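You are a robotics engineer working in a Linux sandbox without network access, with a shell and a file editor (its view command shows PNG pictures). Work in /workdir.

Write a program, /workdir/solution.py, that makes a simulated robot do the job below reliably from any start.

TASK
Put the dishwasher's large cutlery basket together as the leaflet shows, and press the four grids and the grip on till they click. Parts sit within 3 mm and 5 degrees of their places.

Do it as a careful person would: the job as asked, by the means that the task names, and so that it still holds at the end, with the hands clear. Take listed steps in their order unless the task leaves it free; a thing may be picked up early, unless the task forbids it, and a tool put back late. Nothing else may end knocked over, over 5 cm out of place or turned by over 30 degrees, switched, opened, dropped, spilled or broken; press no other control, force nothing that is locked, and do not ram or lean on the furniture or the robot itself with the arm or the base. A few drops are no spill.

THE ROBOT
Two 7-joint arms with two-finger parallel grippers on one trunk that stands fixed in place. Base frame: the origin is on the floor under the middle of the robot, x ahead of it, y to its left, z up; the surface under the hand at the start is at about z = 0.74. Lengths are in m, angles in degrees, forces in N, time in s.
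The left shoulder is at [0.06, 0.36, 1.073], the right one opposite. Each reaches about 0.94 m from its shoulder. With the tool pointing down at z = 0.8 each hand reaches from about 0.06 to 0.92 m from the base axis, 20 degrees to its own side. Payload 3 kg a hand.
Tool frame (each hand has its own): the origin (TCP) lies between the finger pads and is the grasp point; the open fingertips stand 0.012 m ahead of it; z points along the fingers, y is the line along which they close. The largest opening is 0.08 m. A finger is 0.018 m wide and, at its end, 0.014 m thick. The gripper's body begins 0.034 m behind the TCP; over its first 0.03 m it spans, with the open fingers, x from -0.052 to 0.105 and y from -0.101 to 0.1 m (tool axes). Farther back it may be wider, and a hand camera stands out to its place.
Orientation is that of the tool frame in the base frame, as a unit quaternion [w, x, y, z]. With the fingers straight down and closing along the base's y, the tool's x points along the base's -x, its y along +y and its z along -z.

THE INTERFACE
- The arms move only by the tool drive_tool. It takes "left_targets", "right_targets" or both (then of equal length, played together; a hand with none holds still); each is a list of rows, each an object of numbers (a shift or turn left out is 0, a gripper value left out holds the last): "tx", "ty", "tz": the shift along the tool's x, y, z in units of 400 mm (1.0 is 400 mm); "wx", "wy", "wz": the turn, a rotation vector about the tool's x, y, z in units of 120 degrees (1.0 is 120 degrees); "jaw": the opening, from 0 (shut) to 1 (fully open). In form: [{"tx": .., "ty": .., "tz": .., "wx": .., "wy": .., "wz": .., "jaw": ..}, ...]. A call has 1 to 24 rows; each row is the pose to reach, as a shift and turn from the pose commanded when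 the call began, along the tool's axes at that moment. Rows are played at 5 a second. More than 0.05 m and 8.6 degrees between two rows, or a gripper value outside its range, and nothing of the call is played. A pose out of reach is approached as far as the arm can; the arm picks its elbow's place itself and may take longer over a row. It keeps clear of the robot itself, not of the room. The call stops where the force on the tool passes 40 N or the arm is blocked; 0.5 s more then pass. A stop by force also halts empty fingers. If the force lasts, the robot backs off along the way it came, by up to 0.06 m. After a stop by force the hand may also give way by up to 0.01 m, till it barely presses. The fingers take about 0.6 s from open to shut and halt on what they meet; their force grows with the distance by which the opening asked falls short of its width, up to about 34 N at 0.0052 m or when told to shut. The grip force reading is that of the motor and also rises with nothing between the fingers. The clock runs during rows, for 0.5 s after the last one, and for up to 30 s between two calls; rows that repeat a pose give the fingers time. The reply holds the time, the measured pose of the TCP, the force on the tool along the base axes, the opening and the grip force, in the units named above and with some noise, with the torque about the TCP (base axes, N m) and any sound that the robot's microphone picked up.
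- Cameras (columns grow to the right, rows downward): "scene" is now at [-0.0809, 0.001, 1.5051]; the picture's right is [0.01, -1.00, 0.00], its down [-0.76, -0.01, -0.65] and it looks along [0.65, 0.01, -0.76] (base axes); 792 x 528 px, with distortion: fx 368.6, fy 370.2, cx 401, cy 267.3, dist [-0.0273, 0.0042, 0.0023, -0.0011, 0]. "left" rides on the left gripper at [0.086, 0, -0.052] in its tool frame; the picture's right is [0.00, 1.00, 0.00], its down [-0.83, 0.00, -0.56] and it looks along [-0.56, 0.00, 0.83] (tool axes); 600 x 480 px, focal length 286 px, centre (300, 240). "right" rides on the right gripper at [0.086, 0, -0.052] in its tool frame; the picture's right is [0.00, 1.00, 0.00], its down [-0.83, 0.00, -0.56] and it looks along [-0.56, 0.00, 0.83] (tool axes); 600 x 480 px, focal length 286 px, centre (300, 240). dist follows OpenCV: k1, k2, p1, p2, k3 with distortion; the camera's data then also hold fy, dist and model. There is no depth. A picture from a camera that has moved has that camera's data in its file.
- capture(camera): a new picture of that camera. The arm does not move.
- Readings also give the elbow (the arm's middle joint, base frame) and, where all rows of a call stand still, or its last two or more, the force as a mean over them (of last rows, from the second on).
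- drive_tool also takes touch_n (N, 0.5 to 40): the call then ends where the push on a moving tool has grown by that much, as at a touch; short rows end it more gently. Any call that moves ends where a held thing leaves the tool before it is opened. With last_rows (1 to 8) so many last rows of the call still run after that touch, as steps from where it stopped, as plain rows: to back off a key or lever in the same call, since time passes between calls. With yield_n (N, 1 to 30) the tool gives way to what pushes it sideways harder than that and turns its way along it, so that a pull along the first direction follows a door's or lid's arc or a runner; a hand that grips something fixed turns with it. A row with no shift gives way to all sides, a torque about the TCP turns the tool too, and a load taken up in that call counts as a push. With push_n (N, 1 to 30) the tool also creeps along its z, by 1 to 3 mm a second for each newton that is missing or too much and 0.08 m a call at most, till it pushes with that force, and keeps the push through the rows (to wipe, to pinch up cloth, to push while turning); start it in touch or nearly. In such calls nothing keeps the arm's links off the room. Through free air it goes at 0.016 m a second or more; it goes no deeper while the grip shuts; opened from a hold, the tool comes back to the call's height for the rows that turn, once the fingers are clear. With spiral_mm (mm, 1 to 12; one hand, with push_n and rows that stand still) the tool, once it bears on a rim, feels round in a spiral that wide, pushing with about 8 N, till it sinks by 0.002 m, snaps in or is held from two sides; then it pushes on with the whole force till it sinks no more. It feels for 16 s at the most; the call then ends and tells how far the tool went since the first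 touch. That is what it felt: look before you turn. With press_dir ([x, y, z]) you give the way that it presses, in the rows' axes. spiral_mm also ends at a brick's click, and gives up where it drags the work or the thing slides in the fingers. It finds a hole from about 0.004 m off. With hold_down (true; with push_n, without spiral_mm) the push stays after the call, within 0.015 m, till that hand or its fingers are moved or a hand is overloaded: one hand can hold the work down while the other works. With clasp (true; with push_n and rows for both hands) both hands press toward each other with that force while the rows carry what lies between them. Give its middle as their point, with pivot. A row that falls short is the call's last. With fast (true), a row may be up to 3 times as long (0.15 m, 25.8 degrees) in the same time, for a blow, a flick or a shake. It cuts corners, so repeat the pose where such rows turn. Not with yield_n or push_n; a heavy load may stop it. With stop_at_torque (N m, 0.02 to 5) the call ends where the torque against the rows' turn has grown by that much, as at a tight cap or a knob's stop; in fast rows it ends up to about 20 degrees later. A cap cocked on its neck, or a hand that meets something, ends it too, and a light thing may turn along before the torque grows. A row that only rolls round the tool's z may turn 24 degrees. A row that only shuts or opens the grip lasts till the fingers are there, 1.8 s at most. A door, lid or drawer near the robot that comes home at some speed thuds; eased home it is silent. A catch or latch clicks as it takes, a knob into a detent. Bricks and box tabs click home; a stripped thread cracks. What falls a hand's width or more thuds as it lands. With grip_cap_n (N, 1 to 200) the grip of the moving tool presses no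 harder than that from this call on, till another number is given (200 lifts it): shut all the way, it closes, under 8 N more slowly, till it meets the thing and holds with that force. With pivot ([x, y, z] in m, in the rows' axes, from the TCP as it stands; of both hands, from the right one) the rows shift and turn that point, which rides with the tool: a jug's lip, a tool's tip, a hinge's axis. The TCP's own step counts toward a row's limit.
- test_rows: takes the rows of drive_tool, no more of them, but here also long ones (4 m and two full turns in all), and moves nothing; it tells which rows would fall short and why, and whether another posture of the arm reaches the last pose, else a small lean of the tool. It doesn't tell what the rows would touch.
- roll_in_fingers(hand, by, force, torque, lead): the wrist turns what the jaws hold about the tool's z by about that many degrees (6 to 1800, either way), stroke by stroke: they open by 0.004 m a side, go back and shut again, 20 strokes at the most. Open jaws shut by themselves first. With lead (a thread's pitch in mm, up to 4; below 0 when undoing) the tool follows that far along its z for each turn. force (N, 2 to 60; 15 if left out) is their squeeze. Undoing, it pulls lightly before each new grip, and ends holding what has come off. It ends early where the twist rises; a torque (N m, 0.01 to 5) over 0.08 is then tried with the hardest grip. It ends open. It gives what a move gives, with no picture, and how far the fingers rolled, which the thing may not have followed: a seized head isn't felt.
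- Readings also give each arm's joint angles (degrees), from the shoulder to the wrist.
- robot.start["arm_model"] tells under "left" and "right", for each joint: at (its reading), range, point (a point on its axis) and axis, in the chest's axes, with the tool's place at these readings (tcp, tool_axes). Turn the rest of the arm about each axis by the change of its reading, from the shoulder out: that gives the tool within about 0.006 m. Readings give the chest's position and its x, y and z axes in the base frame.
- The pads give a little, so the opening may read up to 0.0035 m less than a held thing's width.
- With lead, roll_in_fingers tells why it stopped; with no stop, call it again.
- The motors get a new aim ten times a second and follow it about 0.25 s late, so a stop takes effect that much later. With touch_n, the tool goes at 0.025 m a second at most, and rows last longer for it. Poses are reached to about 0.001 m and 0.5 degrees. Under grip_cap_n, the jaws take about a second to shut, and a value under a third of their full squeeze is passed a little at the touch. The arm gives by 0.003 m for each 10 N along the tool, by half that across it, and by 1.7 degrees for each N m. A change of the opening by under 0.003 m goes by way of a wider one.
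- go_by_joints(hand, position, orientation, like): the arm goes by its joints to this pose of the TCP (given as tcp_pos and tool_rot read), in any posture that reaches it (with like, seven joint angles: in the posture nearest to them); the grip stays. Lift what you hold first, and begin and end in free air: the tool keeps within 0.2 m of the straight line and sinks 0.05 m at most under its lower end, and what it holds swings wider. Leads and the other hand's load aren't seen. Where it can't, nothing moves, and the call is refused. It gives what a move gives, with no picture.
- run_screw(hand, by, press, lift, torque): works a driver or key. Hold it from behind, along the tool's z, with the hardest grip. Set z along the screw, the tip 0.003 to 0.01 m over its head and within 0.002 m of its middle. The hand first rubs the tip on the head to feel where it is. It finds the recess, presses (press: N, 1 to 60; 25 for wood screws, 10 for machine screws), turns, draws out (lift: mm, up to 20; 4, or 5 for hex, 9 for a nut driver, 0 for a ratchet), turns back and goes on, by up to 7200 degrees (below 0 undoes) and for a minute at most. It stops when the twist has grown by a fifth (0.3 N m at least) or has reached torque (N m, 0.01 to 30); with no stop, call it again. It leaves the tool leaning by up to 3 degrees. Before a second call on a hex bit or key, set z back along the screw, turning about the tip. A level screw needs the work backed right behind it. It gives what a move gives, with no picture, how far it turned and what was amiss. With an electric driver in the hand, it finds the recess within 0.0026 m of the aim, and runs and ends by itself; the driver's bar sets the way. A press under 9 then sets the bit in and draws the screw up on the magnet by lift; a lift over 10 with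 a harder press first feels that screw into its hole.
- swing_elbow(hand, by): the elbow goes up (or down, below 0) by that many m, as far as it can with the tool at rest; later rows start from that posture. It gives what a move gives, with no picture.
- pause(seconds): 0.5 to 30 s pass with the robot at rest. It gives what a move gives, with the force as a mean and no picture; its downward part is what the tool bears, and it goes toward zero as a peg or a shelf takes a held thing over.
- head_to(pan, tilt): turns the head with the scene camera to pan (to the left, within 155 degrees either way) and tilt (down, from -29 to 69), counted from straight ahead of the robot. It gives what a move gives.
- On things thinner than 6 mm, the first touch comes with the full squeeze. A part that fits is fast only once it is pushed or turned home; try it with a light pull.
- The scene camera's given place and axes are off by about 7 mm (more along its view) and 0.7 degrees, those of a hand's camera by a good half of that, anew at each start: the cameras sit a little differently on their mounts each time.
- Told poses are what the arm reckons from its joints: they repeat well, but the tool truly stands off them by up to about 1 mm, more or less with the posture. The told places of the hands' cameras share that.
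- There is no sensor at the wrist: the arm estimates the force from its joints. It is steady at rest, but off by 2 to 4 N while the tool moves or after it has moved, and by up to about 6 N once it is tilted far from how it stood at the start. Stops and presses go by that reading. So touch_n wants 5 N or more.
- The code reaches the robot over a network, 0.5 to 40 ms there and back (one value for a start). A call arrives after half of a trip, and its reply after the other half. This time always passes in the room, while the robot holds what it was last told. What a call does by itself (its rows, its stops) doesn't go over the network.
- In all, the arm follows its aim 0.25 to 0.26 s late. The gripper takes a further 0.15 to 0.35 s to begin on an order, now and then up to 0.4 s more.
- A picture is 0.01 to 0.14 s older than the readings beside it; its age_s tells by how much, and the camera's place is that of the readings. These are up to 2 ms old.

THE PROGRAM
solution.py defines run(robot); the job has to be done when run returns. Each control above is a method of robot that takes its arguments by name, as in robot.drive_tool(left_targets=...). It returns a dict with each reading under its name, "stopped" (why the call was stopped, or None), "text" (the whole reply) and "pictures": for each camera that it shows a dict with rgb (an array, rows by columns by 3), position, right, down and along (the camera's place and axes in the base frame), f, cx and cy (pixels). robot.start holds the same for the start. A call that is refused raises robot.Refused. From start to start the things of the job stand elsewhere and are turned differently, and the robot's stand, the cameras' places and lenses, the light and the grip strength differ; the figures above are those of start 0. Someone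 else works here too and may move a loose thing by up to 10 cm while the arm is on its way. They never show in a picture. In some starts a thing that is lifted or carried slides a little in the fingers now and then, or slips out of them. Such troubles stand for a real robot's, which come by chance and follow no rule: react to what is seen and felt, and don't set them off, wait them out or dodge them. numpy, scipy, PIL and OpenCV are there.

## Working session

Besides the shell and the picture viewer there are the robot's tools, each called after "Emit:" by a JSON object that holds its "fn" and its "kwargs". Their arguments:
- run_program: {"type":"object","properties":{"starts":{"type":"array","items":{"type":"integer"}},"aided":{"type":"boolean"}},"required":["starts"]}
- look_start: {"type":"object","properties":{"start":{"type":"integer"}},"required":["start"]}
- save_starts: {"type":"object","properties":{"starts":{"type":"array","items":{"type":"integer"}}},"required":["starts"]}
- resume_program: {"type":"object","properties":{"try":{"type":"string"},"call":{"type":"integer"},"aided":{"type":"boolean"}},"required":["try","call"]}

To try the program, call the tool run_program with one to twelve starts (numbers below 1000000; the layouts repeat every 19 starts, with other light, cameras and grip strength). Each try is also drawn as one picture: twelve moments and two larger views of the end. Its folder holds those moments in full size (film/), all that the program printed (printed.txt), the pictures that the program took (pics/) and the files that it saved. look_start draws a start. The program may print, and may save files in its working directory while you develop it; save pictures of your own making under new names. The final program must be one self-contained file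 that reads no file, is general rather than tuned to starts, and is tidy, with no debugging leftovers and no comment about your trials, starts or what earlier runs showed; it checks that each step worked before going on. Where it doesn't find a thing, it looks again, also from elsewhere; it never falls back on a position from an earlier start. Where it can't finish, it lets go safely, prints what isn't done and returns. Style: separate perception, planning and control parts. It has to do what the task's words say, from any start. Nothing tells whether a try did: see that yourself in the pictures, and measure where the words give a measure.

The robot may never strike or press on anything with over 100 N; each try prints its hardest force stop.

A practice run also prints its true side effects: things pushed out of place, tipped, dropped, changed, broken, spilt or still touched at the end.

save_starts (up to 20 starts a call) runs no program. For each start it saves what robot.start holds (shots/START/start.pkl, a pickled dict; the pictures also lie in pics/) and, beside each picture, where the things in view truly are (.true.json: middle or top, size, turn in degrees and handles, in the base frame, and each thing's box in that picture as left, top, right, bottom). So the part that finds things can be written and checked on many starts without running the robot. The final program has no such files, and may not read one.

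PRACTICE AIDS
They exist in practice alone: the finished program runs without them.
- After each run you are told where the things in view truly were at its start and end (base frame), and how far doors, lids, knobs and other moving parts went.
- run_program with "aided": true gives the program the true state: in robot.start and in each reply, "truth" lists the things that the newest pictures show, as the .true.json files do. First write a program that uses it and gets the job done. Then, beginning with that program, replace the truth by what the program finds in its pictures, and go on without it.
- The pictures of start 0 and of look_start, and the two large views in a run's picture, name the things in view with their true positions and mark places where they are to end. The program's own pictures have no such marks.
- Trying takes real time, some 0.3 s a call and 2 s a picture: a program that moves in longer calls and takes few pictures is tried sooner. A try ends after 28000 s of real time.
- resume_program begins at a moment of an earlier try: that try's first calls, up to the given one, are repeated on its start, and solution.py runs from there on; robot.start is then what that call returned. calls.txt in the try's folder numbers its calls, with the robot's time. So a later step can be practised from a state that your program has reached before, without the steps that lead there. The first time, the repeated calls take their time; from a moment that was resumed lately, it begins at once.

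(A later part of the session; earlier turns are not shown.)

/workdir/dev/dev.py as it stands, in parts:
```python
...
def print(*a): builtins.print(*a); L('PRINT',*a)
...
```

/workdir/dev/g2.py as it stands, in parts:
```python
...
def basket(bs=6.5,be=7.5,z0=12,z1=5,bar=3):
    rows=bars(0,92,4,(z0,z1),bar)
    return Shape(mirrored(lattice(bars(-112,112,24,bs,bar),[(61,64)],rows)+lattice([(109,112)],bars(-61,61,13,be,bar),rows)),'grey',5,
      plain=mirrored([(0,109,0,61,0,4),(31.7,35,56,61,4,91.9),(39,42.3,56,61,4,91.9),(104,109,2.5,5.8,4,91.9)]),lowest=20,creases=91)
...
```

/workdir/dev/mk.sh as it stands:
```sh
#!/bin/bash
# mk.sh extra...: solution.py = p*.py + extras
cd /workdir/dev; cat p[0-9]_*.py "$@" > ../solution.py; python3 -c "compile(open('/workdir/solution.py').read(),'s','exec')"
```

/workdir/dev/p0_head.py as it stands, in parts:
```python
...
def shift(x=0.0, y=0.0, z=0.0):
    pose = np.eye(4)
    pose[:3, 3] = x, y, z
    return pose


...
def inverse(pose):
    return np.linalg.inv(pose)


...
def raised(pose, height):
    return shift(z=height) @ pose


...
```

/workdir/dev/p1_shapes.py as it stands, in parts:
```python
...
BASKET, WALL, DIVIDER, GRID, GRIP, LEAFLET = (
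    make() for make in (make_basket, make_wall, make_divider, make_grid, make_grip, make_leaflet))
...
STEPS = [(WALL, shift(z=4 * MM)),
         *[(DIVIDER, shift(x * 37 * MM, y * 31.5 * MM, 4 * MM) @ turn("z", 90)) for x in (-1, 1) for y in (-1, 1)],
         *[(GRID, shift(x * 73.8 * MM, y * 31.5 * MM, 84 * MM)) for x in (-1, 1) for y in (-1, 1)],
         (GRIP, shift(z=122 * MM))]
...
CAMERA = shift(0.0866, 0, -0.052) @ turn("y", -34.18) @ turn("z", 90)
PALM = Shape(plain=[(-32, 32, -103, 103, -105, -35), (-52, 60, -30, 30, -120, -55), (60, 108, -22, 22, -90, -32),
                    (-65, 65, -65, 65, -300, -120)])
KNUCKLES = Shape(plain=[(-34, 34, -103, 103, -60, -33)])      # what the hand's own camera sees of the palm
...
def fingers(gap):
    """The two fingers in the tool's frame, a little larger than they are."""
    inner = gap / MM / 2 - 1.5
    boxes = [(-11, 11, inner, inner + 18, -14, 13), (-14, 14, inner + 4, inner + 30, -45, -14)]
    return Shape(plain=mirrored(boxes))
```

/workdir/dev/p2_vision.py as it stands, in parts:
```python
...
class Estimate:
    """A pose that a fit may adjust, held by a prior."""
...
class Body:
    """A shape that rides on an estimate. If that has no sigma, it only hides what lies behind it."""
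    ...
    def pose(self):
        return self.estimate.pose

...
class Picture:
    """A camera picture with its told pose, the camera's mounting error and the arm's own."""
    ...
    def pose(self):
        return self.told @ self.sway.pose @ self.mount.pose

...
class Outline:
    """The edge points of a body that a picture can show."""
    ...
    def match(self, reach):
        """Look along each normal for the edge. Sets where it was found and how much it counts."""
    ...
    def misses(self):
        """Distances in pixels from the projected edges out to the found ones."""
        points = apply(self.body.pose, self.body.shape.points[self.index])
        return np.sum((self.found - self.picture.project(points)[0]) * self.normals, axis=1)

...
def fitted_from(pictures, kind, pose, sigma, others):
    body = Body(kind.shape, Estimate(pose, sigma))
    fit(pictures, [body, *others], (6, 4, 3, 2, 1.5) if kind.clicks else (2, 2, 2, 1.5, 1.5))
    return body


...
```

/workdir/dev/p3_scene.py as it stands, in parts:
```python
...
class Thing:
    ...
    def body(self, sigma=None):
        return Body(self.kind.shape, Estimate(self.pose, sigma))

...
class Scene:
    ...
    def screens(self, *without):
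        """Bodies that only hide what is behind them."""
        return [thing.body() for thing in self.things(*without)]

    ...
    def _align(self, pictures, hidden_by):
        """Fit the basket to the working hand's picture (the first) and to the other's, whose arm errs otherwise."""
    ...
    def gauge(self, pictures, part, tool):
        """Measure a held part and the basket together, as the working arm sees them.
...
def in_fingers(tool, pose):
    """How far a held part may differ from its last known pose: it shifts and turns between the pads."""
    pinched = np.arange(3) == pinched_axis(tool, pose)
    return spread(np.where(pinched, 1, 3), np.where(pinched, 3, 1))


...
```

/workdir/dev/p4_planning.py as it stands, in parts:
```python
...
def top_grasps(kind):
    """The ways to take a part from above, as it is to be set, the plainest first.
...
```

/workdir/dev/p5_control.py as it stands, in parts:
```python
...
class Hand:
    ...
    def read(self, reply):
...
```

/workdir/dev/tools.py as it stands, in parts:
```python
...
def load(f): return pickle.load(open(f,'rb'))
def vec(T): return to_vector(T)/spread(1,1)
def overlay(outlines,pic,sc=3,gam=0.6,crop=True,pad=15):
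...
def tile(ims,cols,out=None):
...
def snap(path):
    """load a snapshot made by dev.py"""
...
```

View /workdir/runs/024_start80/film.png

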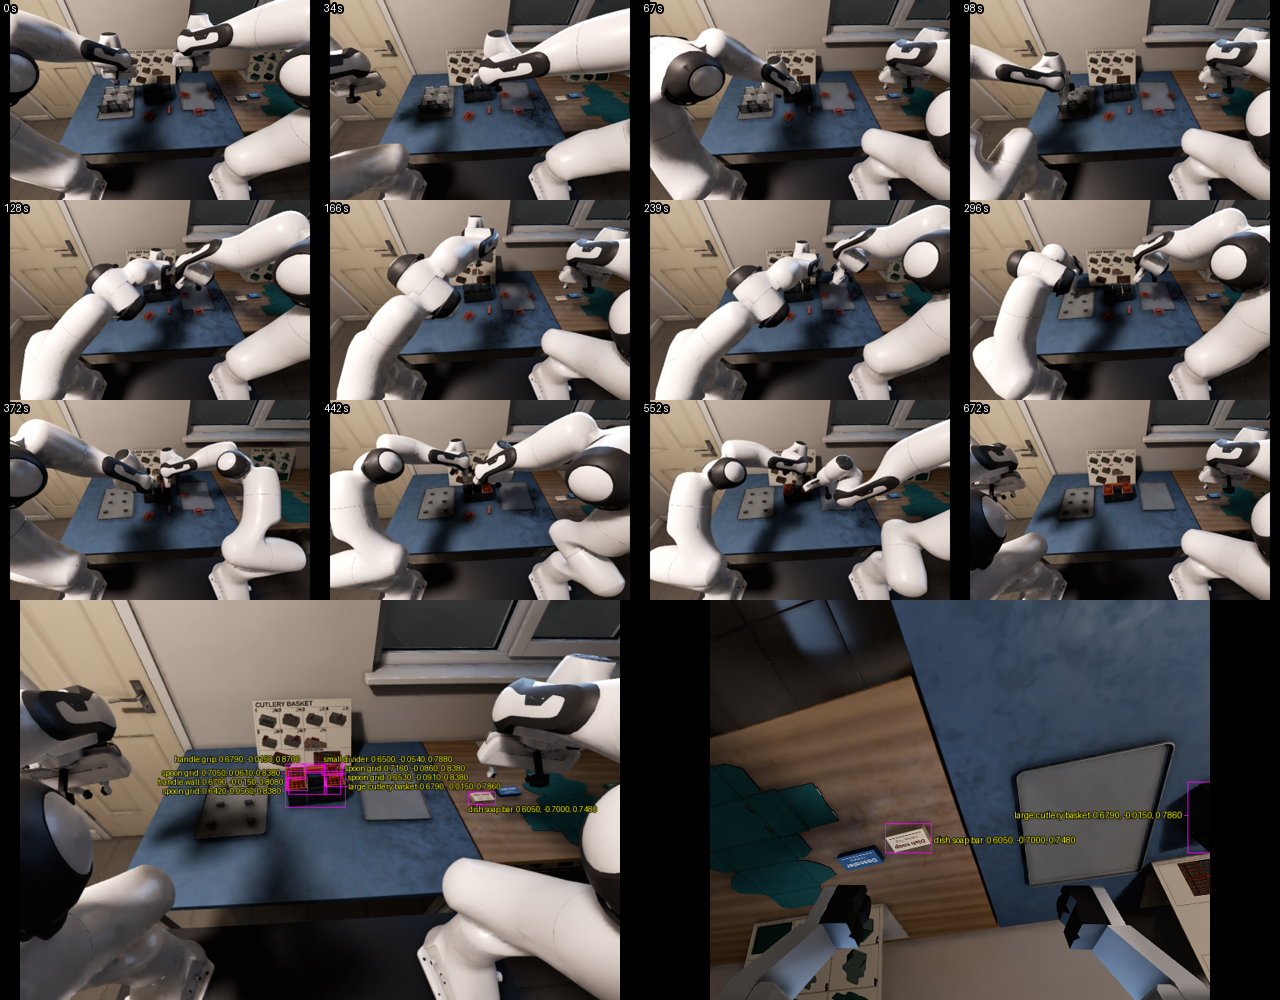

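```bash
cd /workdir; cp solution.py dev/solution_024.py; ls runs/024_start80 runs/024_start80/pics | head -150 | tr '\n' ' '; echo; tail -n 95 runs/024_start80/calls.txt | cut -c1-110
```

```text
runs/024_start80: calls.txt film film.png pics printed.txt solution.py  runs/024_start80/pics: 000_left.json 000_left.png 000_right.json 000_right.png 000_scene.json 000_scene.png 006_scene.json 006_scene.png 010_right.json 010_right.png 014_right.json 014_right.png 017_right.json 017_right.png 021_right.json 021_right.png 024_right.json 024_right.png 028_left.json 028_left.png 034_left.json 034_left.png 038_left.json 038_left.png 041_left.json 041_left.png 045_left.json 045_left.png 049_left.json 049_left.png 053_left.json 053_left.png 065_right.json 065_right.png 066_left.json 066_left.png 074_right.json 074_right.png 075_left.json 075_left.png 079_left.json 079_left.png 083_left.json 083_left.png 086_left.json 086_left.png 106_right.json 106_right.png 107_left.json 107_left.png 114_right.json 114_right.png 115_left.json 115_left.png 119_left.json 119_left.png 122_left.json 122_left.png 133_right.json 133_right.png 134_left.json 134_left.png 141_right.json 141_right.png 142_left.json 142_left.png 146_left.json 146_left.png 149_left.json 149_left.png 160_right.json 160_right.png 161_left.json 161_left.png 168_right.json 168_right.png 169_left.json 169_left.png 172_left.json 172_left.png 175_left.json 175_left.png 188_right.json 188_right.png 189_left.json 189_left.png 196_right.json 196_right.png 197_left.json 197_left.png 200_right.json 200_right.png 203_right.json 203_right.png 207_right.json 207_right.png 210_right.json 210_right.png 225_left.json 225_left.png 226_right.json 226_right.png 235_right.json 235_right.png 238_right.json 238_right.png 241_right.json 241_right.png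 244_right.json 244_right.png 255_left.json 255_left.png 256_right.json 256_right.png 267_left.json 267_left.png 270_left.json 270_left.png 280_right.json 280_right.png 281_left.json 281_left.png 290_right.json 290_right.png 293_right.json 293_right.png 296_right.json 296_right.png 299_left.json 299_left.png 302_left.json 302_left.png 313_right.json 313_right.png 314_left.json 314_left.png 323_right.json 323_right.png 326_left.json 326_left.png 329_left.json 
283 490.8 s drive_tool
284 491.9 s drive_tool
285 493.0 s drive_tool
286 493.0 s test_rows
287 495.5 s drive_tool
288 495.5 s capture
289 496.1 s test_rows
290 498.2 s drive_tool
291 498.2 s capture
292 498.4 s test_rows
293 500.5 s drive_tool
294 500.5 s capture
295 500.9 s test_rows
296 502.3 s drive_tool
297 504.6 s drive_tool
298 505.7 s drive_tool
299 506.8 s drive_tool
300 506.8 s test_rows
301 510.9 s drive_tool
302 511.0 s test_rows
303 513.3 s drive_tool
304 513.3 s capture
305 513.3 s capture
306 522.9 s test_rows
307 524.2 s drive_tool
308 524.2 s capture
309 524.2 s capture
310 534.1 s test_rows
311 535.2 s drive_tool
312 535.3 s test_rows
313 536.2 s drive_tool
314 536.2 s capture
315 536.2 s capture
316 545.4 s test_rows
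317 546.7 s drive_tool
318 546.7 s capture
319 547.3 s test_rows
320 548.4 s drive_tool
321 548.5 s test_rows
322 549.8 s drive_tool
323 549.8 s capture
324 549.8 s capture
325 551.8 s test_rows
326 554.7 s drive_tool
327 554.7 s capture
328 563.0 s test_rows
329 564.3 s drive_tool
330 564.4 s test_rows
331 566.5 s drive_tool
332 566.5 s capture
333 566.5 s capture
334 575.3 s test_rows
335 576.6 s drive_tool
336 576.7 s test_rows
337 577.8 s drive_tool
338 577.8 s capture
339 577.8 s capture
340 588.8 s test_rows
341 591.1 s drive_tool
342 591.1 s capture
343 599.1 s test_rows
344 600.2 s drive_tool
345 600.3 s test_rows
346 602.8 s drive_tool
347 602.8 s capture
348 602.8 s capture
349 604.9 s test_rows
350 606.2 s drive_tool
351 606.2 s test_rows
352 607.4 s drive_tool
353 607.4 s capture
354 607.4 s capture
355 618.1 s test_rows
356 620.4 s drive_tool
357 620.4 s capture
358 631.1 s test_rows
359 632.4 s drive_tool
360 632.5 s test_rows
361 635.0 s drive_tool
362 635.0 s capture
363 635.0 s capture
364 643.5 s test_rows
365 644.8 s drive_tool
366 644.8 s capture
367 644.8 s capture
368 653.0 s test_rows
369 654.3 s drive_tool
370 657.5 s drive_tool
371 658.4 s drive_tool
372 659.5 s drive_tool
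373 659.5 s test_rows
374 663.8 s drive_tool
375 663.8 s test_rows
376 666.8 s drive_tool
377 671.7 s go_by_joints
```

```bash
cd /workdir/dev; cat tools.py | head -60; ls ../runs/024_start80/pics/*.png | tail -n 32 | xargs -n1 basename | tr '\n' ' '
```

```text
import pickle,glob,sys,os,time
_d=os.path.dirname(os.path.abspath(__file__))
for _f in sorted(glob.glob(_d+'/p[0-9]_*.py')): exec(compile(open(_f).read(),_f,'exec'))
np.set_printoptions(precision=2,suppress=True,linewidth=170)
def load(f): return pickle.load(open(f,'rb'))
def vec(T): return to_vector(T)/spread(1,1)
def overlay(outlines,pic,sc=3,gam=0.6,crop=True,pad=15):
    im=(255*(pic.rgb[...,::-1]/255.)**gam).astype(np.uint8)
    im=cv2.resize(im,None,fx=sc,fy=sc,interpolation=cv2.INTER_CUBIC); allp=[]
    for o in outlines:
        if o.picture is not pic: continue
        o.locate(); m=o.left_over if hasattr(o,'left_over') else np.zeros(len(o.index)); w=getattr(o,'weights',np.ones(len(m)))
        for p,mm,ww in zip(o.pixels[o.room>0],m[o.room>0],w[o.room>0]):
            c=(0,255,0) if abs(mm)<0.6 and ww>0.2 else ((0,0,255) if ww>0.2 else (255,128,0))
            q=((p+0.5)*sc-0.5)*16
            cv2.circle(im,(int(q[0]),int(q[1])),16,c,-1,cv2.LINE_AA,4)
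        allp.append(o.pixels)
    if crop and allp and len(np.concatenate(allp)):
        a=np.concatenate(allp); lo=np.maximum((a.min(0)-pad)*sc,0).astype(int); hi=((a.max(0)+pad)*sc).astype(int)
        im=im[lo[1]:hi[1],lo[0]:hi[0]]
    return np.ascontiguousarray(im[::-1,::-1])
def tile(ims,cols,out=None):
    rows=[]
    for i in range(0,len(ims),cols):
        r=ims[i:i+cols]; h=max(a.shape[0] for a in r)
        rows.append(np.hstack([np.pad(a,((0,h-a.shape[0]),(0,4),(0,0))) for a in r]))
    w=max(a.shape[1] for a in rows)
    m=np.vstack([np.pad(a,((0,4),(0,w-a.shape[1]),(0,0))) for a in rows])
    if out: cv2.imwrite('/workdir/pics/'+out+'.png',m)
    return m
def rect(pic,T,u,v,w,ur,vr,ppm=8,gam=0.6,tick=10):
    """rectify onto the plane: axis u horizontally, v vertically (up), third coordinate w (mm)"""
    U=np.arange(ur[0],ur[1],1/ppm);V=np.arange(vr[1],vr[0],-1/ppm)
    P=np.full((len(V),len(U),3),float(w));P[...,u]=U[None];P[...,v]=V[:,None]
    px=pic.project(apply(T,P.reshape(-1,3)*MM))[0].reshape(len(V),len(U),2)
    raw=sample(pic.rgb.astype(np.float32),px).clip(0,255)
    im=np.ascontiguousarray((255*(raw[...,::-1]/255.)**gam).astype(np.uint8))
    for a in range(int(np.ceil(ur[0])),int(ur[1])+1):
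        x=int(round((a-ur[0])*ppm)); cv2.line(im,(x,0),(x,12 if a%5==0 else 5),(0,255,255),1)
        if a%tick==0: cv2.putText(im,str(a),(x-8,24),0,0.4,(0,255,255),1)
    for a in range(int(np.ceil(vr[0])),int(vr[1])+1):
        y=int(round((vr[1]-a)*ppm)); cv2.line(im,(0,y),(12 if a%5==0 else 5,y),(0,255,255),1)
        if a%tick==0: cv2.putText(im,str(a),(14,y+4),0,0.4,(0,255,255),1)
    return im
def edges_along(pic,T,a,b,avg,n=9,thr=3,tone='white'):
    """edges met on the segment a..b (mm), averaged over +-avg"""
    a,b,avg=map(lambda q:np.array(q,float),(a,b,avg)); L=np.linalg.norm(b-a); s=np.arange(0,L,0.05)
    P=a+s[None,:,None]*(b-a)/L+np.linspace(-1,1,n)[:,None,None]*avg
    px=pic.project(apply(T,P.reshape(-1,3)*MM))[0].reshape(n,len(s),2)
    from scipy.ndimage import gaussian_filter1d
    from scipy.signal import find_peaks
    pr=sample(pic.layer(tone),px).mean(0)[:,None]; g=gaussian_filter1d(pr,4,axis=0,order=1)*20
    m=np.sqrt((g**2).mean(1)); k=int(np.argmax(abs(b-a)))
    return ' '.join('%.2f%s'%(a[k]+s[i]*(b-a)[k]/L,'+' if g[i].sum()>0 else '-') for i in find_peaks(m,height=thr,prominence=thr/2)[0])

def tune(make,par,steps,pics,bodies,others=(),rounds=2):
    def loss(par):
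        S=make(**par); bs=[Body(S,b.pose,b.sigma) for b in bodies]
        outs=fit(pics,bs+list(others),(2,1.5))
        r=np.concatenate([o.left_over[o.weights>0.2] for o in outs])
296_right.png 299_left.png 302_left.png 313_right.png 314_left.png 323_right.png 326_left.png 329_left.png 339_right.png 340_left.png 344_right.png 345_left.png 350_right.png 351_left.png 354_right.png 359_right.png 360_left.png 364_right.png 369_right.png 370_left.png 375_right.png 376_left.png 380_right.png 385_right.png 386_left.png 391_right.png 392_left.png 396_right.png 401_right.png 402_left.png 405_right.png 406_left.png 
```

```bash
cd /workdir/dev; ./mk.sh dev.py; echo built
```

```text
built
```

Emit:
{"fn": "run_program", "kwargs": {"starts": [80], "aided": true}}

```text
start 80: the program ran to its end; ended at 538 s after 317 calls; force stops 0; side effects: none; picture: runs/025_start80/film.png
truly, at the start (base frame, m): large cutlery basket middle [0.679, -0.015, 0.786], turned -85.0 degrees; handle wall middle [0.528, 0.304, 0.808], turned -88.0 degrees; small divider middle [0.621, 0.363, 0.788], turned -88.0 degrees; small divider middle [0.626, 0.253, 0.788], turned -88.0 degrees; small divider middle [0.716, 0.367, 0.788], turned -88.0 degrees; small divider middle [0.72, 0.257, 0.788], turned -88.0 degrees; spoon grid middle [0.674, -0.244, 0.757], turned 67.0 degrees; spoon grid middle [0.476, 0.057, 0.752], turned -36.0 degrees; spoon grid middle [0.492, -0.315, 0.756], turned 96.0 degrees; spoon grid middle [0.653, -0.465, 0.758], turned 141.0 degrees; handle grip middle [0.522, -0.097, 0.748], turned -7.0 degrees; parts tray middle [0.633, 0.309, 0.754], turned -88.0 degrees; parts tray middle [0.675, -0.333, 0.746], turned -92.0 degrees; cutlery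 basket leaflet middle [0.92, 0.025, 0.873], turned -90.0 degrees
truly, at the end (base frame, m): large cutlery basket middle [0.679, -0.016, 0.786], turned -85.0 degrees; handle wall middle [0.679, -0.016, 0.808], turned -85.0 degrees; small divider middle [0.708, 0.024, 0.788], turned 5.0 degrees; small divider middle [0.714, -0.05, 0.788], turned 5.0 degrees; small divider middle [0.645, 0.019, 0.788], turned 4.0 degrees; small divider middle [0.651, -0.056, 0.788], turned 5.0 degrees; spoon grid middle [0.654, -0.092, 0.838], turned 95.0 degrees; spoon grid middle [0.642, 0.055, 0.838], turned -85.0 degrees; spoon grid middle [0.705, 0.06, 0.838], turned 95.0 degrees; spoon grid middle [0.717, -0.087, 0.838], turned -85.0 degrees; handle grip middle [0.679, -0.016, 0.87], turned 95.0 degrees; dish soap bar middle [0.605, -0.7, 0.748], turned -87.0 degrees
truly, parts that move: teal mailer left inner wall turns from 90 (shut) to 0 (open) degrees: 0 at the start, 0 to 0 on the way, 0 at the end
Trying again: a grid isn't where it was.
The basket is put together.
calls 317 pics 70 sim 538 real 775 cpu 170 blocked 0
```

```bash
cd /workdir/dev; ./mk.sh; cmp ../solution.py solution_024.py && echo final; tail -n 48 ../runs/025_start80/log.txt | cut -c1-190; python3 - <<'E'
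from tools import *
d='/workdir/runs/024_start80/pics/'
ims=[cv2.imread(d+n+'.png') for n in '326_left 329_left 339_right 340_left 344_right 345_left 405_right 406_left'.split()]
tile([(255*(i/255.)**0.7).astype(np.uint8) for i in ims],4,'a')
E
```

```text
final
  > gauge 10.6s True 0.72/0.60/395 0.57/0.53/199 sway [-0.01  0.12  0.28  0.02  0.08  0.19]
        basket [677.5 -15.5 740. ] yaw 95.0 lean 0.0 err [-0.5  0.5  0. ] -0.0
        grid [639.7  58.1 892.7] yaw 95.0 lean 0.9 err [-0.3 -0.1 -1.8] 0.0
  > enter correction [ 2.62  0.34 -0.02  0.11  0.76 -0.05]
   282 l t=482 n=12 p=[640.1  54.7 866.3] y=-85 l=0 F=[-0.  0.  1.] g=4.1 T8 [ -4  40  35 -29  49]
   283 l t=486 n=11 p=[639.6  54.8 849.9] y=-85 l=0 F=[ 1. -1.  0.] g=4.1 T8 heard: snap stopped in row 11 (left hand): the force on the tool changed by as much as was asked; the commanded p
  > enter grid True [-0.1  -0.59  0.34 -0.35  0.09 -0.05]
   284 l t=486 n=1 p=[639.6  54.9 849.9] y=-85 l=1 F=[ 1. -2.  2.] g=20.2  [ -3  41  34 -30  46]
   285 l t=488 n=3 p=[639.9  55.4 910.2] y=-85 l=1 F=[-2.  1.  2.] g=20.2  [ -6  35  38 -26  51]
== step 9 grip call 285 real 708 cpu 166
   287 r t=490 n=10 p=[ 433.2 -380.1 1063.5] y=0 l=10 F=[ 0.  1. -0.] g=79.9  [-10 -37   6   6  50]
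   288 pic right
  > detect 0.6s grip
        grip [ 520.5 -101.8  742. ] yaw 179.0 lean 7.9 err [-0.5 -4.4  1.9] 6.0
   290 l t=495 n=17 p=[ 379.6  518.4 1082. ] y=15 l=0 F=[-0. -1.  0.] g=20.2  [-44 -36  15  10  65]
   292 r t=498 n=12 p=[458.7 -24.9 939.2] y=-50 l=5 F=[ 0. -1. -0.] g=79.9  [-13  11  54 -20  44]
   293 pic right
      track grip [-0.37 -5.72 -0.2   0.5   3.25 -8.46] 0.98/0.98/128
  > confirm 0.2s True grip [520.9 -96.1 741.5] yaw 170.7 lean 5.6 err [-0.6  1.4  1.4] -2.3
   295 r t=500 n=7 p=[522.6 -95.7 817.3] y=-9 l=5 F=[-1.  1.  1.] g=79.9  [-16  34  45 -39  42]
   296 pic right
      track grip [-1.53  0.38 -1.89 -3.15  2.19  1.61] 0.92/0.89/233
  > confirm 0.4s True grip [522.2 -96.8 739.5] yaw 172.4 lean 1.8 err [ 0.4  0.3 -0.5] -0.6
   298 r t=502 n=2 p=[522.6 -95.8 801. ] y=-8 l=2 F=[-0.  0. -0.] g=34.4  [-16  36  42 -43  36]
   299 r t=504 n=9 p=[522.5 -97.2 756.4] y=-8 l=2 F=[-1. -0.  0.] g=34.4 T8 [-12  41  37 -49  33]
   300 r t=505 n=1 p=[522.5 -97.2 756.3] y=-8 l=2 F=[-1.  0.  1.] g=13.3  [-12  41  37 -49  33]
   301 r t=506 n=3 p=[522.1 -97.1 796.3] y=-8 l=2 F=[-0.  0.  0.] g=13.3  [-15  36  42 -44  35]
   303 r t=511 n=21 p=[678.7 -15.2 909.7] y=95 l=0 F=[-4.  0.  0.] g=13.3  [-13  57  59 -50  68]
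   305 l t=514 n=14 p=[ 530.3  107.4 1052.1] y=-40 l=25 F=[-0.  1.  1.] g=79.9  [-12 -12  40  27  27]
   306 pic left
   307 pic right
      track basket [ 0.42  0.77  0.39 -0.01 -0.71  0.21] 0.81/0.81/244
      track basket [-0.91 -0.3  -0.34 -0.09  0.02 -0.46] 0.63/0.63/235
      track grip [-0.61 -0.26  0.01 -0.11  0.43  0.03] 0.92/0.87/82
  > gauge 2.3s True 0.64/0.64/444 0.91/0.87/81 sway [ 0.16  0.18  0.07  0.05 -0.08  0.02]
        basket [677.1 -16.  740. ] yaw 94.7 lean 0.0 err [ 0.1 -0.   0. ] -0.3
        grip [677.7 -14.7 892.9] yaw -84.7 lean 0.5 err [-0.3  0.2 -0.1] 0.3
  > enter correction [-1.05 -1.05  0.   -0.47 -0.47 -0.54]
   309 r t=518 n=4 p=[677.3 -16.7 896.2] y=95 l=0 F=[-2.  1.  2.] g=13.3 T8 [-13  57  58 -51  66]
   310 r t=521 n=12 p=[678.3 -16.6 878.4] y=95 l=1 F=[-1.  1.  2.] g=13.3 T8 heard: snap stopped in row 12 (right hand): the force on the tool changed by as much as was asked; the commanded 
  > enter grip True [ 0.31 -0.54  0.04  0.21  0.77 -0.06]
   311 r t=522 n=1 p=[678.3 -16.7 878.4] y=95 l=1 F=[-1. -0. -0.] g=29.3  [-12  58  56 -52  65]
   312 r t=523 n=3 p=[677.8 -15.7 938.4] y=95 l=1 F=[-1.  2. -2.] g=29.3  [-13  53  59 -48  69]
PRINT The basket is put together.
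   314 l t=526 n=13 p=[ 379.1  520.6 1080.2] y=15 l=0 F=[ 0. -2.  2.] g=79.9  [-42 -36  14   9  65]
   316 r t=531 n=18 p=[ 379.  -517.8 1081.1] y=-15 l=0 F=[-2.  3.  1.] g=29.3  [-145   57  130  -41   81]
   317 go_by_joints t=538 n=0 p=[ 380.  -519.8 1080. ] y=-15 l=0 F=[0. 2. 0.] g=29.3  [-26 -35   0   0  64]
PRINT calls 317 pics 70 sim 538 real 775 cpu 170 blocked 0
```

View /workdir/pics/a.png

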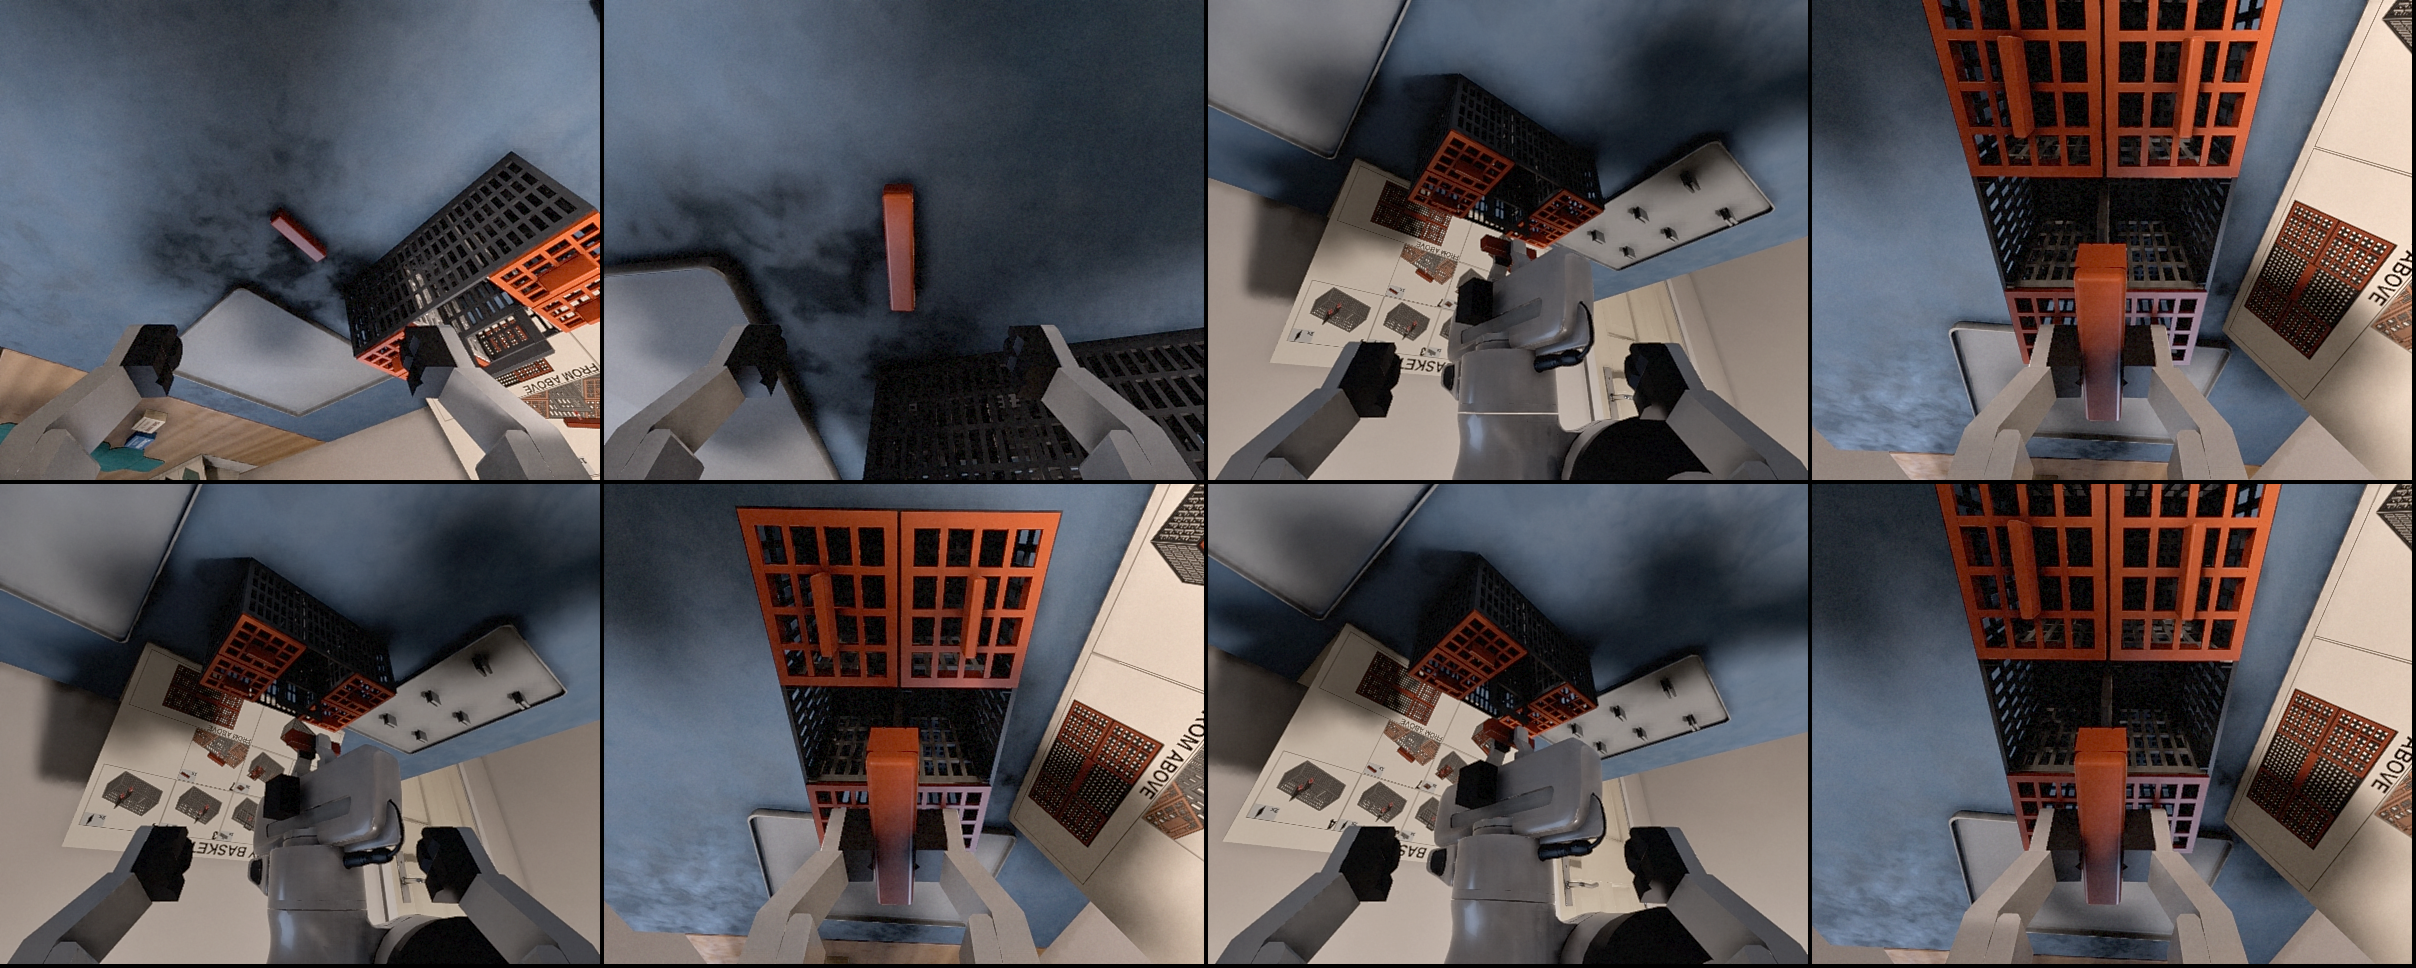

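```bash
cd /workdir/dev; sed -n 60,120p tools.py; cat ../runs/024_start80/pics/340_left.json; ls ../runs/025_start80 | grep -E "^(job|s30)" | tr '\n' ' '
```

```text
        r=np.concatenate([o.left_over[o.weights>0.2] for o in outs])
        return np.mean(r**2/(r**2+0.3**2)),bs
    best,bs=loss(par); print('start',round(best,4))
    for r in range(rounds):
        for k in steps:
            for sg in (1,-1):
                while True:
                    q=dict(par); q[k]=round(q[k]+sg*steps[k],3); l,b2=loss(q)
                    if l<best-1e-4: best,par,bodies=l,q,b2
                    else: break
        print(round(best,4),par)
    return par
def rundir(i): return '/workdir/runs/%s_start%d/'%('010' if i<12 else '011',i)
def survey_pic(i,n):
    d=load(rundir(i)+n+'.pkl'); p=Picture(d['pic'],Estimate(np.eye(4)),[Body(fingers(.08),Estimate(d['pose']))]); p.truth=d['truth']; return p
def truths(i):
    out={}
    for n in ('r0','l0','l1','r1'):
        for o in load(rundir(i)+n+'.pkl')['truth']:
            if 'yaw' in o: out[o['name'],tuple(o['centre'])]=o
    return list(out.values())
NAMES={'basket':'large','handle wall':'handle wall','divider':'small','grid':'spoon','grip':'handle grip','leaflet':'cutlery basket leaf'}
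def tpose(o):
    if o['name'].startswith('cutlery basket leaf'): return shift(*o['centre'][:2],.744)@turn('z',o['yaw'])@shift(0,-.097)@LEAFLET_LEAN
    return shift(o['centre'][0],o['centre'][1],o['centre'][2]-o['size'][2]/2)@turn('z',o['yaw'])
def true_poses(T,kind): return [tpose(o) for o in T if o['name'].startswith(NAMES[kind.name])]
def bgr(p,g=.7): return np.ascontiguousarray((255*(p.rgb[::-1,::-1,::-1]/255.)**g).astype(np.uint8))
def snap(path):
    """load a snapshot made by dev.py"""
    path=path if path.startswith('/') else glob.glob('/workdir/runs/'+path+'*')[0]
    d=os.path.dirname(path); seen={}
    def un(o):
        if not isinstance(o,tuple): return o
        t,v=o
        if t=='G': return eval(v)
        if t=='rgb': return np.ascontiguousarray(cv2.imread(d+'/c'+v+'.png')[...,::-1])
        if t=='set': return {un(x) for x in v}
        if t=='list': return [un(x) for x in v]
        if t=='dict': return {k:un(x) for k,x in v.items()}
        if v.get('_id') in seen: return seen[v['_id']]
        x=object.__new__(globals()[t])
        if '_id' in v: seen[v['_id']]=x
        x.__dict__.update({k:un(y) for k,y in v.items()})
        if t=='Picture': x._layers={}
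        if t=='Scene' and not hasattr(x,'dropped'): x.dropped=set()
        if t=='Scene' and not hasattr(x,'posts'): x.posts=np.zeros((1,3))
        if t=='Thing': x.tried=[]
        return x
    return un(load(path))
def show(pics,bodies,out,sc=2,cols=2,crop=True):
    outs=[]
    for p in pics:
        for b in bodies:
            if getattr(b,'show',True):
                o=Outline(p,b,bodies); o.match(1.5); o.left_over=o.misses(); outs.append(o)
    tile([overlay(outs,p,sc,crop=crop) for p in pics],cols,out)
def regauge(f,sc=4,pad=25,what='part'):
    _,S,pics,part,tool=snap(f); p0=part.pose; b=S.gauge(pics,part,tool)
    hb=part.body(); bb=S.basket.body(); sc_=S.screens(S.basket); outs=[]
    for p in pics:
        for body in ([hb] if what=='part' else [bb]):
{"position": [0.6732, 0.0718, 0.9598], "right": [0.997, 0.0768, -0.0039], "down": [0.066, -0.8284, 0.5563], "along": [0.0395, -0.5549, -0.8309], "f": 286.5, "cx": 300.0, "cy": 240.0, "age_s": 0.032}job034.pkl job063.pkl job097.pkl job121.pkl job145.pkl job169.pkl job201.pkl job207.pkl job229.pkl job254.pkl job285.pkl s307_gauge.pkl 
```

```bash
cd /workdir/dev; cat > t80.py <<'E'
from tools import *
import json,copy
d='/workdir/runs/024_start80/pics/'
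def pic(n,mount):
    j=json.load(open(d+n+'.json')); j['rgb']=np.ascontiguousarray(cv2.imread(d+n+'.png')[...,::-1]); p=Picture(j,mount); return p,p.told@inverse(CAMERA)
_track=track
def track(pictures,kind,pose,*a,**k):
    b=_track(pictures,kind,pose,*a,**k); print('      track',kind.name,vec(inverse(pose)@b.pose),'%.2f/%.2f/%d'%(b.support,b.weakest,b.count)); return b
import tools; tools.track=track
_fit=fit; last=[]
def fit(p,b,*a):
    o=_fit(p,b,*a); last[:]=[x for x in b if x.estimate.sigma is not None]; return o
tools.fit=fit
for r,l in ((339,340),(344,345),(350,351),(359,360),(369,370),(375,376),(385,386),(391,392),(401,402),(405,406)):
    J=snap('025_start80/job285'); S=J.scene; S.loose=[]
    pl,tl=pic('%d_left'%l,J.hands['left'].mount); pr,tr=pic('%d_right'%r,J.hands['right'].mount)
    for p,t,g,t2,g2 in ((pl,tl,.0133,tr,.08),(pr,tr,.08,tl,.0133)):
        p.blinds=[Body(s,Estimate(q)) for s,q in ((fingers(g),t),(KNUCKLES,t),(fingers(g2),t2),(PALM,t2))]
    part=Thing(GRIP,tl@inverse(top_grasps(GRIP)[0].hold))
    print(r,l,vec(tl)[:3]); b=S.gauge([pl,pr],part,tl)
    print('  ->',b is not None,['%.2f/%.2f/%d'%(x.support,x.weakest,x.count) for x in last],vec(inverse(raised(S.basket.pose@STEPS[-1][1],0.03))@part.pose),vec(S.basket.pose))
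E
python3 t80.py
```

```text
339 340 [679.62 -14.21 907.23]
      track basket [ 1.36 -0.9   1.19 -0.09 -0.19 -1.03] 0.61/0.61/186
      track basket [12.3  -8.79 -3.71  0.43  0.55 -0.45] 0.55/0.55/180
      track basket [-2.28 -1.43  0.51 -0.06 -0.32 -5.82] 0.31/0.31/136
      track basket [ 0.36 -5.53  1.33  0.3  -0.36  3.13] 0.36/0.36/169
      track basket [-0.15 -0.01 -0.38  0.07 -0.13  0.77] 0.73/0.73/258
      track grip [17.34  0.16 -6.86  0.2  -0.61 -0.34] 0.45/0.41/55
  -> True ['0.67/0.55/442', '0.46/0.43/56'] [-17.48  -1.1   -8.42   0.49  -0.23 179.24] [678.42 -14.22 740.     0.     0.    94.77]
344 345 [677.49   2.91 915.88]
      track basket [ 1.59 -0.65  0.84  0.09 -0.22 -1.12] 0.65/0.65/199
      track basket [ 5.62 -3.39  1.41 -0.02  0.23 -1.37] 0.58/0.58/206
      track basket [ 7.49 -3.19 -1.    0.05 -0.18  1.48] 0.38/0.38/127
      track basket [ -4.05 -10.83   0.43  -0.2    0.07   3.52] 0.19/0.19/85
      track basket [-0.5  -0.37 -0.34  0.09 -0.23  0.89] 0.78/0.78/243
      track grip [-1.91 -0.4   1.95  1.04 -0.34 -0.02] 0.54/0.39/65
  -> True ['0.67/0.52/433', '0.54/0.42/63'] [  19.3     0.03    9.26   -0.07   -1.17 -179.93] [678.46 -14.45 740.     0.     0.    94.76]
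350 351 [678.72 -15.02 906.39]
      track basket [ 0.31 -2.82 -1.46 -0.09  0.06  0.72] 0.62/0.62/153
      track basket [ 0.43 -3.89  1.25  0.59  0.23 -0.45] 0.57/0.57/146
      track basket [16.55 -2.36 -0.24  0.11  0.39  0.45] 0.46/0.46/135
      track basket [ 0.61  1.44 -0.59 -0.13  0.21 -1.  ] 0.67/0.67/248
      track grip [-0.73 -0.67  0.76  0.75 -0.9  -0.28] 0.45/0.09/50
  -> False ['0.62/0.53/397', '0.39/0.06/44'] [  1.    -0.13  -2.01 -10.01   0.29 179.46] [678.57 -14.19 740.     0.     0.    94.79]
359 360 [679.64 -15.24 906.62]
      track basket [ 1.4  -1.36  1.09  0.39  0.02 -0.75] 0.79/0.79/180
      track basket [-0.63  0.02 -0.52 -0.06  0.06  0.41] 0.68/0.68/261
      track grip [  0.09  -0.93   4.49  -0.25 -10.27  -0.42] 0.38/0.12/42
  -> False ['0.70/0.68/424', '0.37/0.12/42'] [  1.29  -1.13  -1.77 -10.74   0.46 179.01] [678.55 -14.65 740.     0.     0.    94.69]
369 370 [679.31 -13.71 906.69]
      track basket [ 1.78 -2.3  -0.08  0.71 -0.25  0.09] 0.60/0.60/171
      track basket [ 4.46 -2.88  1.94  0.07  0.5  -1.44] 0.58/0.58/178
      track basket [-0.69  1.06 -0.5  -0.09  0.17 -0.37] 0.68/0.68/248
      track grip [-1.3  -0.39 -2.38  0.68  0.1  -0.  ] 0.53/0.43/54
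  -> True ['0.65/0.59/445', '0.50/0.37/52'] [  3.94  -0.98  -3.66 -10.51   2.33 178.95] [678.3  -14.23 740.     0.     0.    94.78]
375 376 [679.47 -15.   910.85]
      track basket [ 1.09 -0.94  1.16  0.77  0.36 -0.74] 0.66/0.66/208
      track basket [ 5.69 -3.76  0.66 -0.08 -0.41 -0.85] 0.62/0.62/192
      track basket [11.88 -3.26 -0.74 -0.05 -0.09  1.46] 0.36/0.36/120
      track basket [ 0.04  0.18 -0.36  0.14 -0.13  0.53] 0.74/0.74/256
      track grip [-1.74 -0.38  1.    0.49 -1.96  0.04] 0.46/0.22/53
  -> False ['0.61/0.42/397', '0.38/0.00/44'] [ -0.79  -0.91   2.36   0.15  -1.67 179.66] [678.19 -14.34 740.     0.     0.    94.79]
385 386 [679.87 -14.44 909.88]
      track basket [ 1.51 -1.27  0.94  0.45 -0.18 -0.47] 0.69/0.69/170
      track basket [ 6.01 -5.08  0.96  0.11  0.19 -0.75] 0.66/0.66/189
      track basket [-3.79 16.16  0.84  0.35  0.26  4.12] 0.56/0.56/154
      track basket [-0.26  0.08 -0.52 -0.05 -0.11  0.25] 0.77/0.77/267
      track grip [ 12.65   0.75 -21.47  -0.12   3.37  -0.18] 0.43/0.37/66
  -> True ['0.71/0.63/432', '0.44/0.38/68'] [-13.29  -1.63 -20.02  -4.82  -1.45 179.37] [678.35 -14.14 740.     0.     0.    94.79]
391 392 [679.05 -15.5  906.42]
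      track basket [ 1.01 -1.02  1.61  0.62  0.39 -0.8 ] 0.73/0.73/181
      track basket [ 0.02  0.23 -0.54  0.07  0.03  0.44] 0.69/0.69/254
      track grip [-1.24 -0.62  1.3   0.68 -0.54 -0.32] 0.41/0.07/44
  -> False ['0.60/0.50/375', '0.44/0.13/47'] [   0.57   -0.76   -1.98    9.87    0.6  -179.48] [678.07 -14.34 740.     0.     0.    94.76]
401 402 [678.97 -16.65 906.26]
      track basket [ 0.43 -0.28  1.9  -0.01  0.27 -1.26] 0.65/0.65/192
      track basket [-0.77 -2.92  1.6  -0.02  0.78 -1.17] 0.58/0.58/176
      track basket [ 0.2  -0.57 -0.42  0.17  0.1   0.82] 0.63/0.63/240
      track grip [-1.68 -0.55  1.67  0.81 -0.34 -0.26] 0.62/0.52/65
  -> True ['0.62/0.53/435', '0.62/0.55/65'] [  1.12   0.38  -0.15 -10.34  -0.13 179.62] [678.38 -14.28 740.     0.     0.    94.79]
405 406 [678.84 -16.61 908.71]
      track basket [ 0.6  -0.68  1.62 -0.05  0.1  -1.05] 0.60/0.60/185
      track basket [ 4.58 -5.7  -1.4  -0.18  0.26  0.4 ] 0.66/0.66/193
      track basket [ 0.61 -0.55 -0.28 -0.01 -0.14  0.82] 0.70/0.70/260
      track grip [-1.43 -0.66  1.53  0.57 -0.6  -0.34] 0.61/0.48/62
  -> True ['0.64/0.58/454', '0.60/0.46/62'] [ -0.12   0.79   2.01  -3.39   0.34 179.31] [678.63 -14.22 740.     0.     0.    94.8 ]
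```

```bash
cd /workdir/dev; cat > t80b.py <<'E'
exec(open('t80.py').read().split('for r,l in')[0])
ims=[]
for r,l in ((339,340),(350,351),(391,392)):
    J=snap('025_start80/job285'); S=J.scene; S.loose=[]
    pl,tl=pic('%d_left'%l,J.hands['left'].mount); pr,tr=pic('%d_right'%r,J.hands['right'].mount)
    for p,t,g,t2,g2 in ((pl,tl,.0133,tr,.08),(pr,tr,.08,tl,.0133)):
        p.blinds=[Body(s,Estimate(q)) for s,q in ((fingers(g),t),(KNUCKLES,t),(fingers(g2),t2),(PALM,t2))]
    part=Thing(GRIP,tl@inverse(top_grasps(GRIP)[0].hold)@shift(-.0014,-.0005,.0015))
    S._align([pl,pr],[part.body()])
    b=fitted_from([pl,pr],GRIP,part.pose,in_fingers(tl,part.pose),S.screens())
    print(b.support,b.weakest,b.count,vec(inverse(part.pose)@b.pose))
    for p,sc in ((pl,3),(pr,7)):
        o=Outline(p,b,S.screens()); o.match(1.5); o.left_over=o.misses(); print((o.room>0).sum())
        ims.append(overlay([o],p,sc,pad=20))
tile(ims,6,'a')
E
python3 t80b.py
```

```text
      track basket [ 1.36 -0.9   1.19 -0.09 -0.19 -1.03] 0.61/0.61/186
      track basket [12.3  -8.79 -3.71  0.43  0.55 -0.45] 0.55/0.55/180
      track basket [-2.28 -1.43  0.51 -0.06 -0.32 -5.82] 0.31/0.31/136
      track basket [ 0.35 -5.54  1.27  0.31 -0.36  3.12] 0.37/0.37/173
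      track basket [-0.15 -0.01 -0.38  0.08 -0.13  0.77] 0.73/0.73/259
0.40186915887850466 0.03636363636363636 43 [ 0.33 -0.09 -0.35  0.71 -0.83 -0.12]
57
54
      track basket [ 0.31 -2.82 -1.46 -0.09  0.06  0.72] 0.62/0.62/153
      track basket [ 0.43 -3.89  1.25  0.59  0.23 -0.45] 0.57/0.57/146
      track basket [16.55 -2.36 -0.24  0.11  0.39  0.45] 0.46/0.46/135
      track basket [ 0.61  1.44 -0.59 -0.13  0.21 -1.  ] 0.67/0.67/248
0.4074074074074074 0.07692307692307693 44 [ 0.24 -0.18 -0.36  0.88 -0.53 -0.42]
62
55
      track basket [ 1.01 -1.02  1.61  0.62  0.39 -0.8 ] 0.73/0.73/181
      track basket [ 0.02  0.23 -0.54  0.07  0.03  0.44] 0.69/0.69/254
0.42592592592592593 0.10909090909090909 46 [ 0.03 -0.19 -0.07  0.57 -0.45 -0.43]
53
54
```

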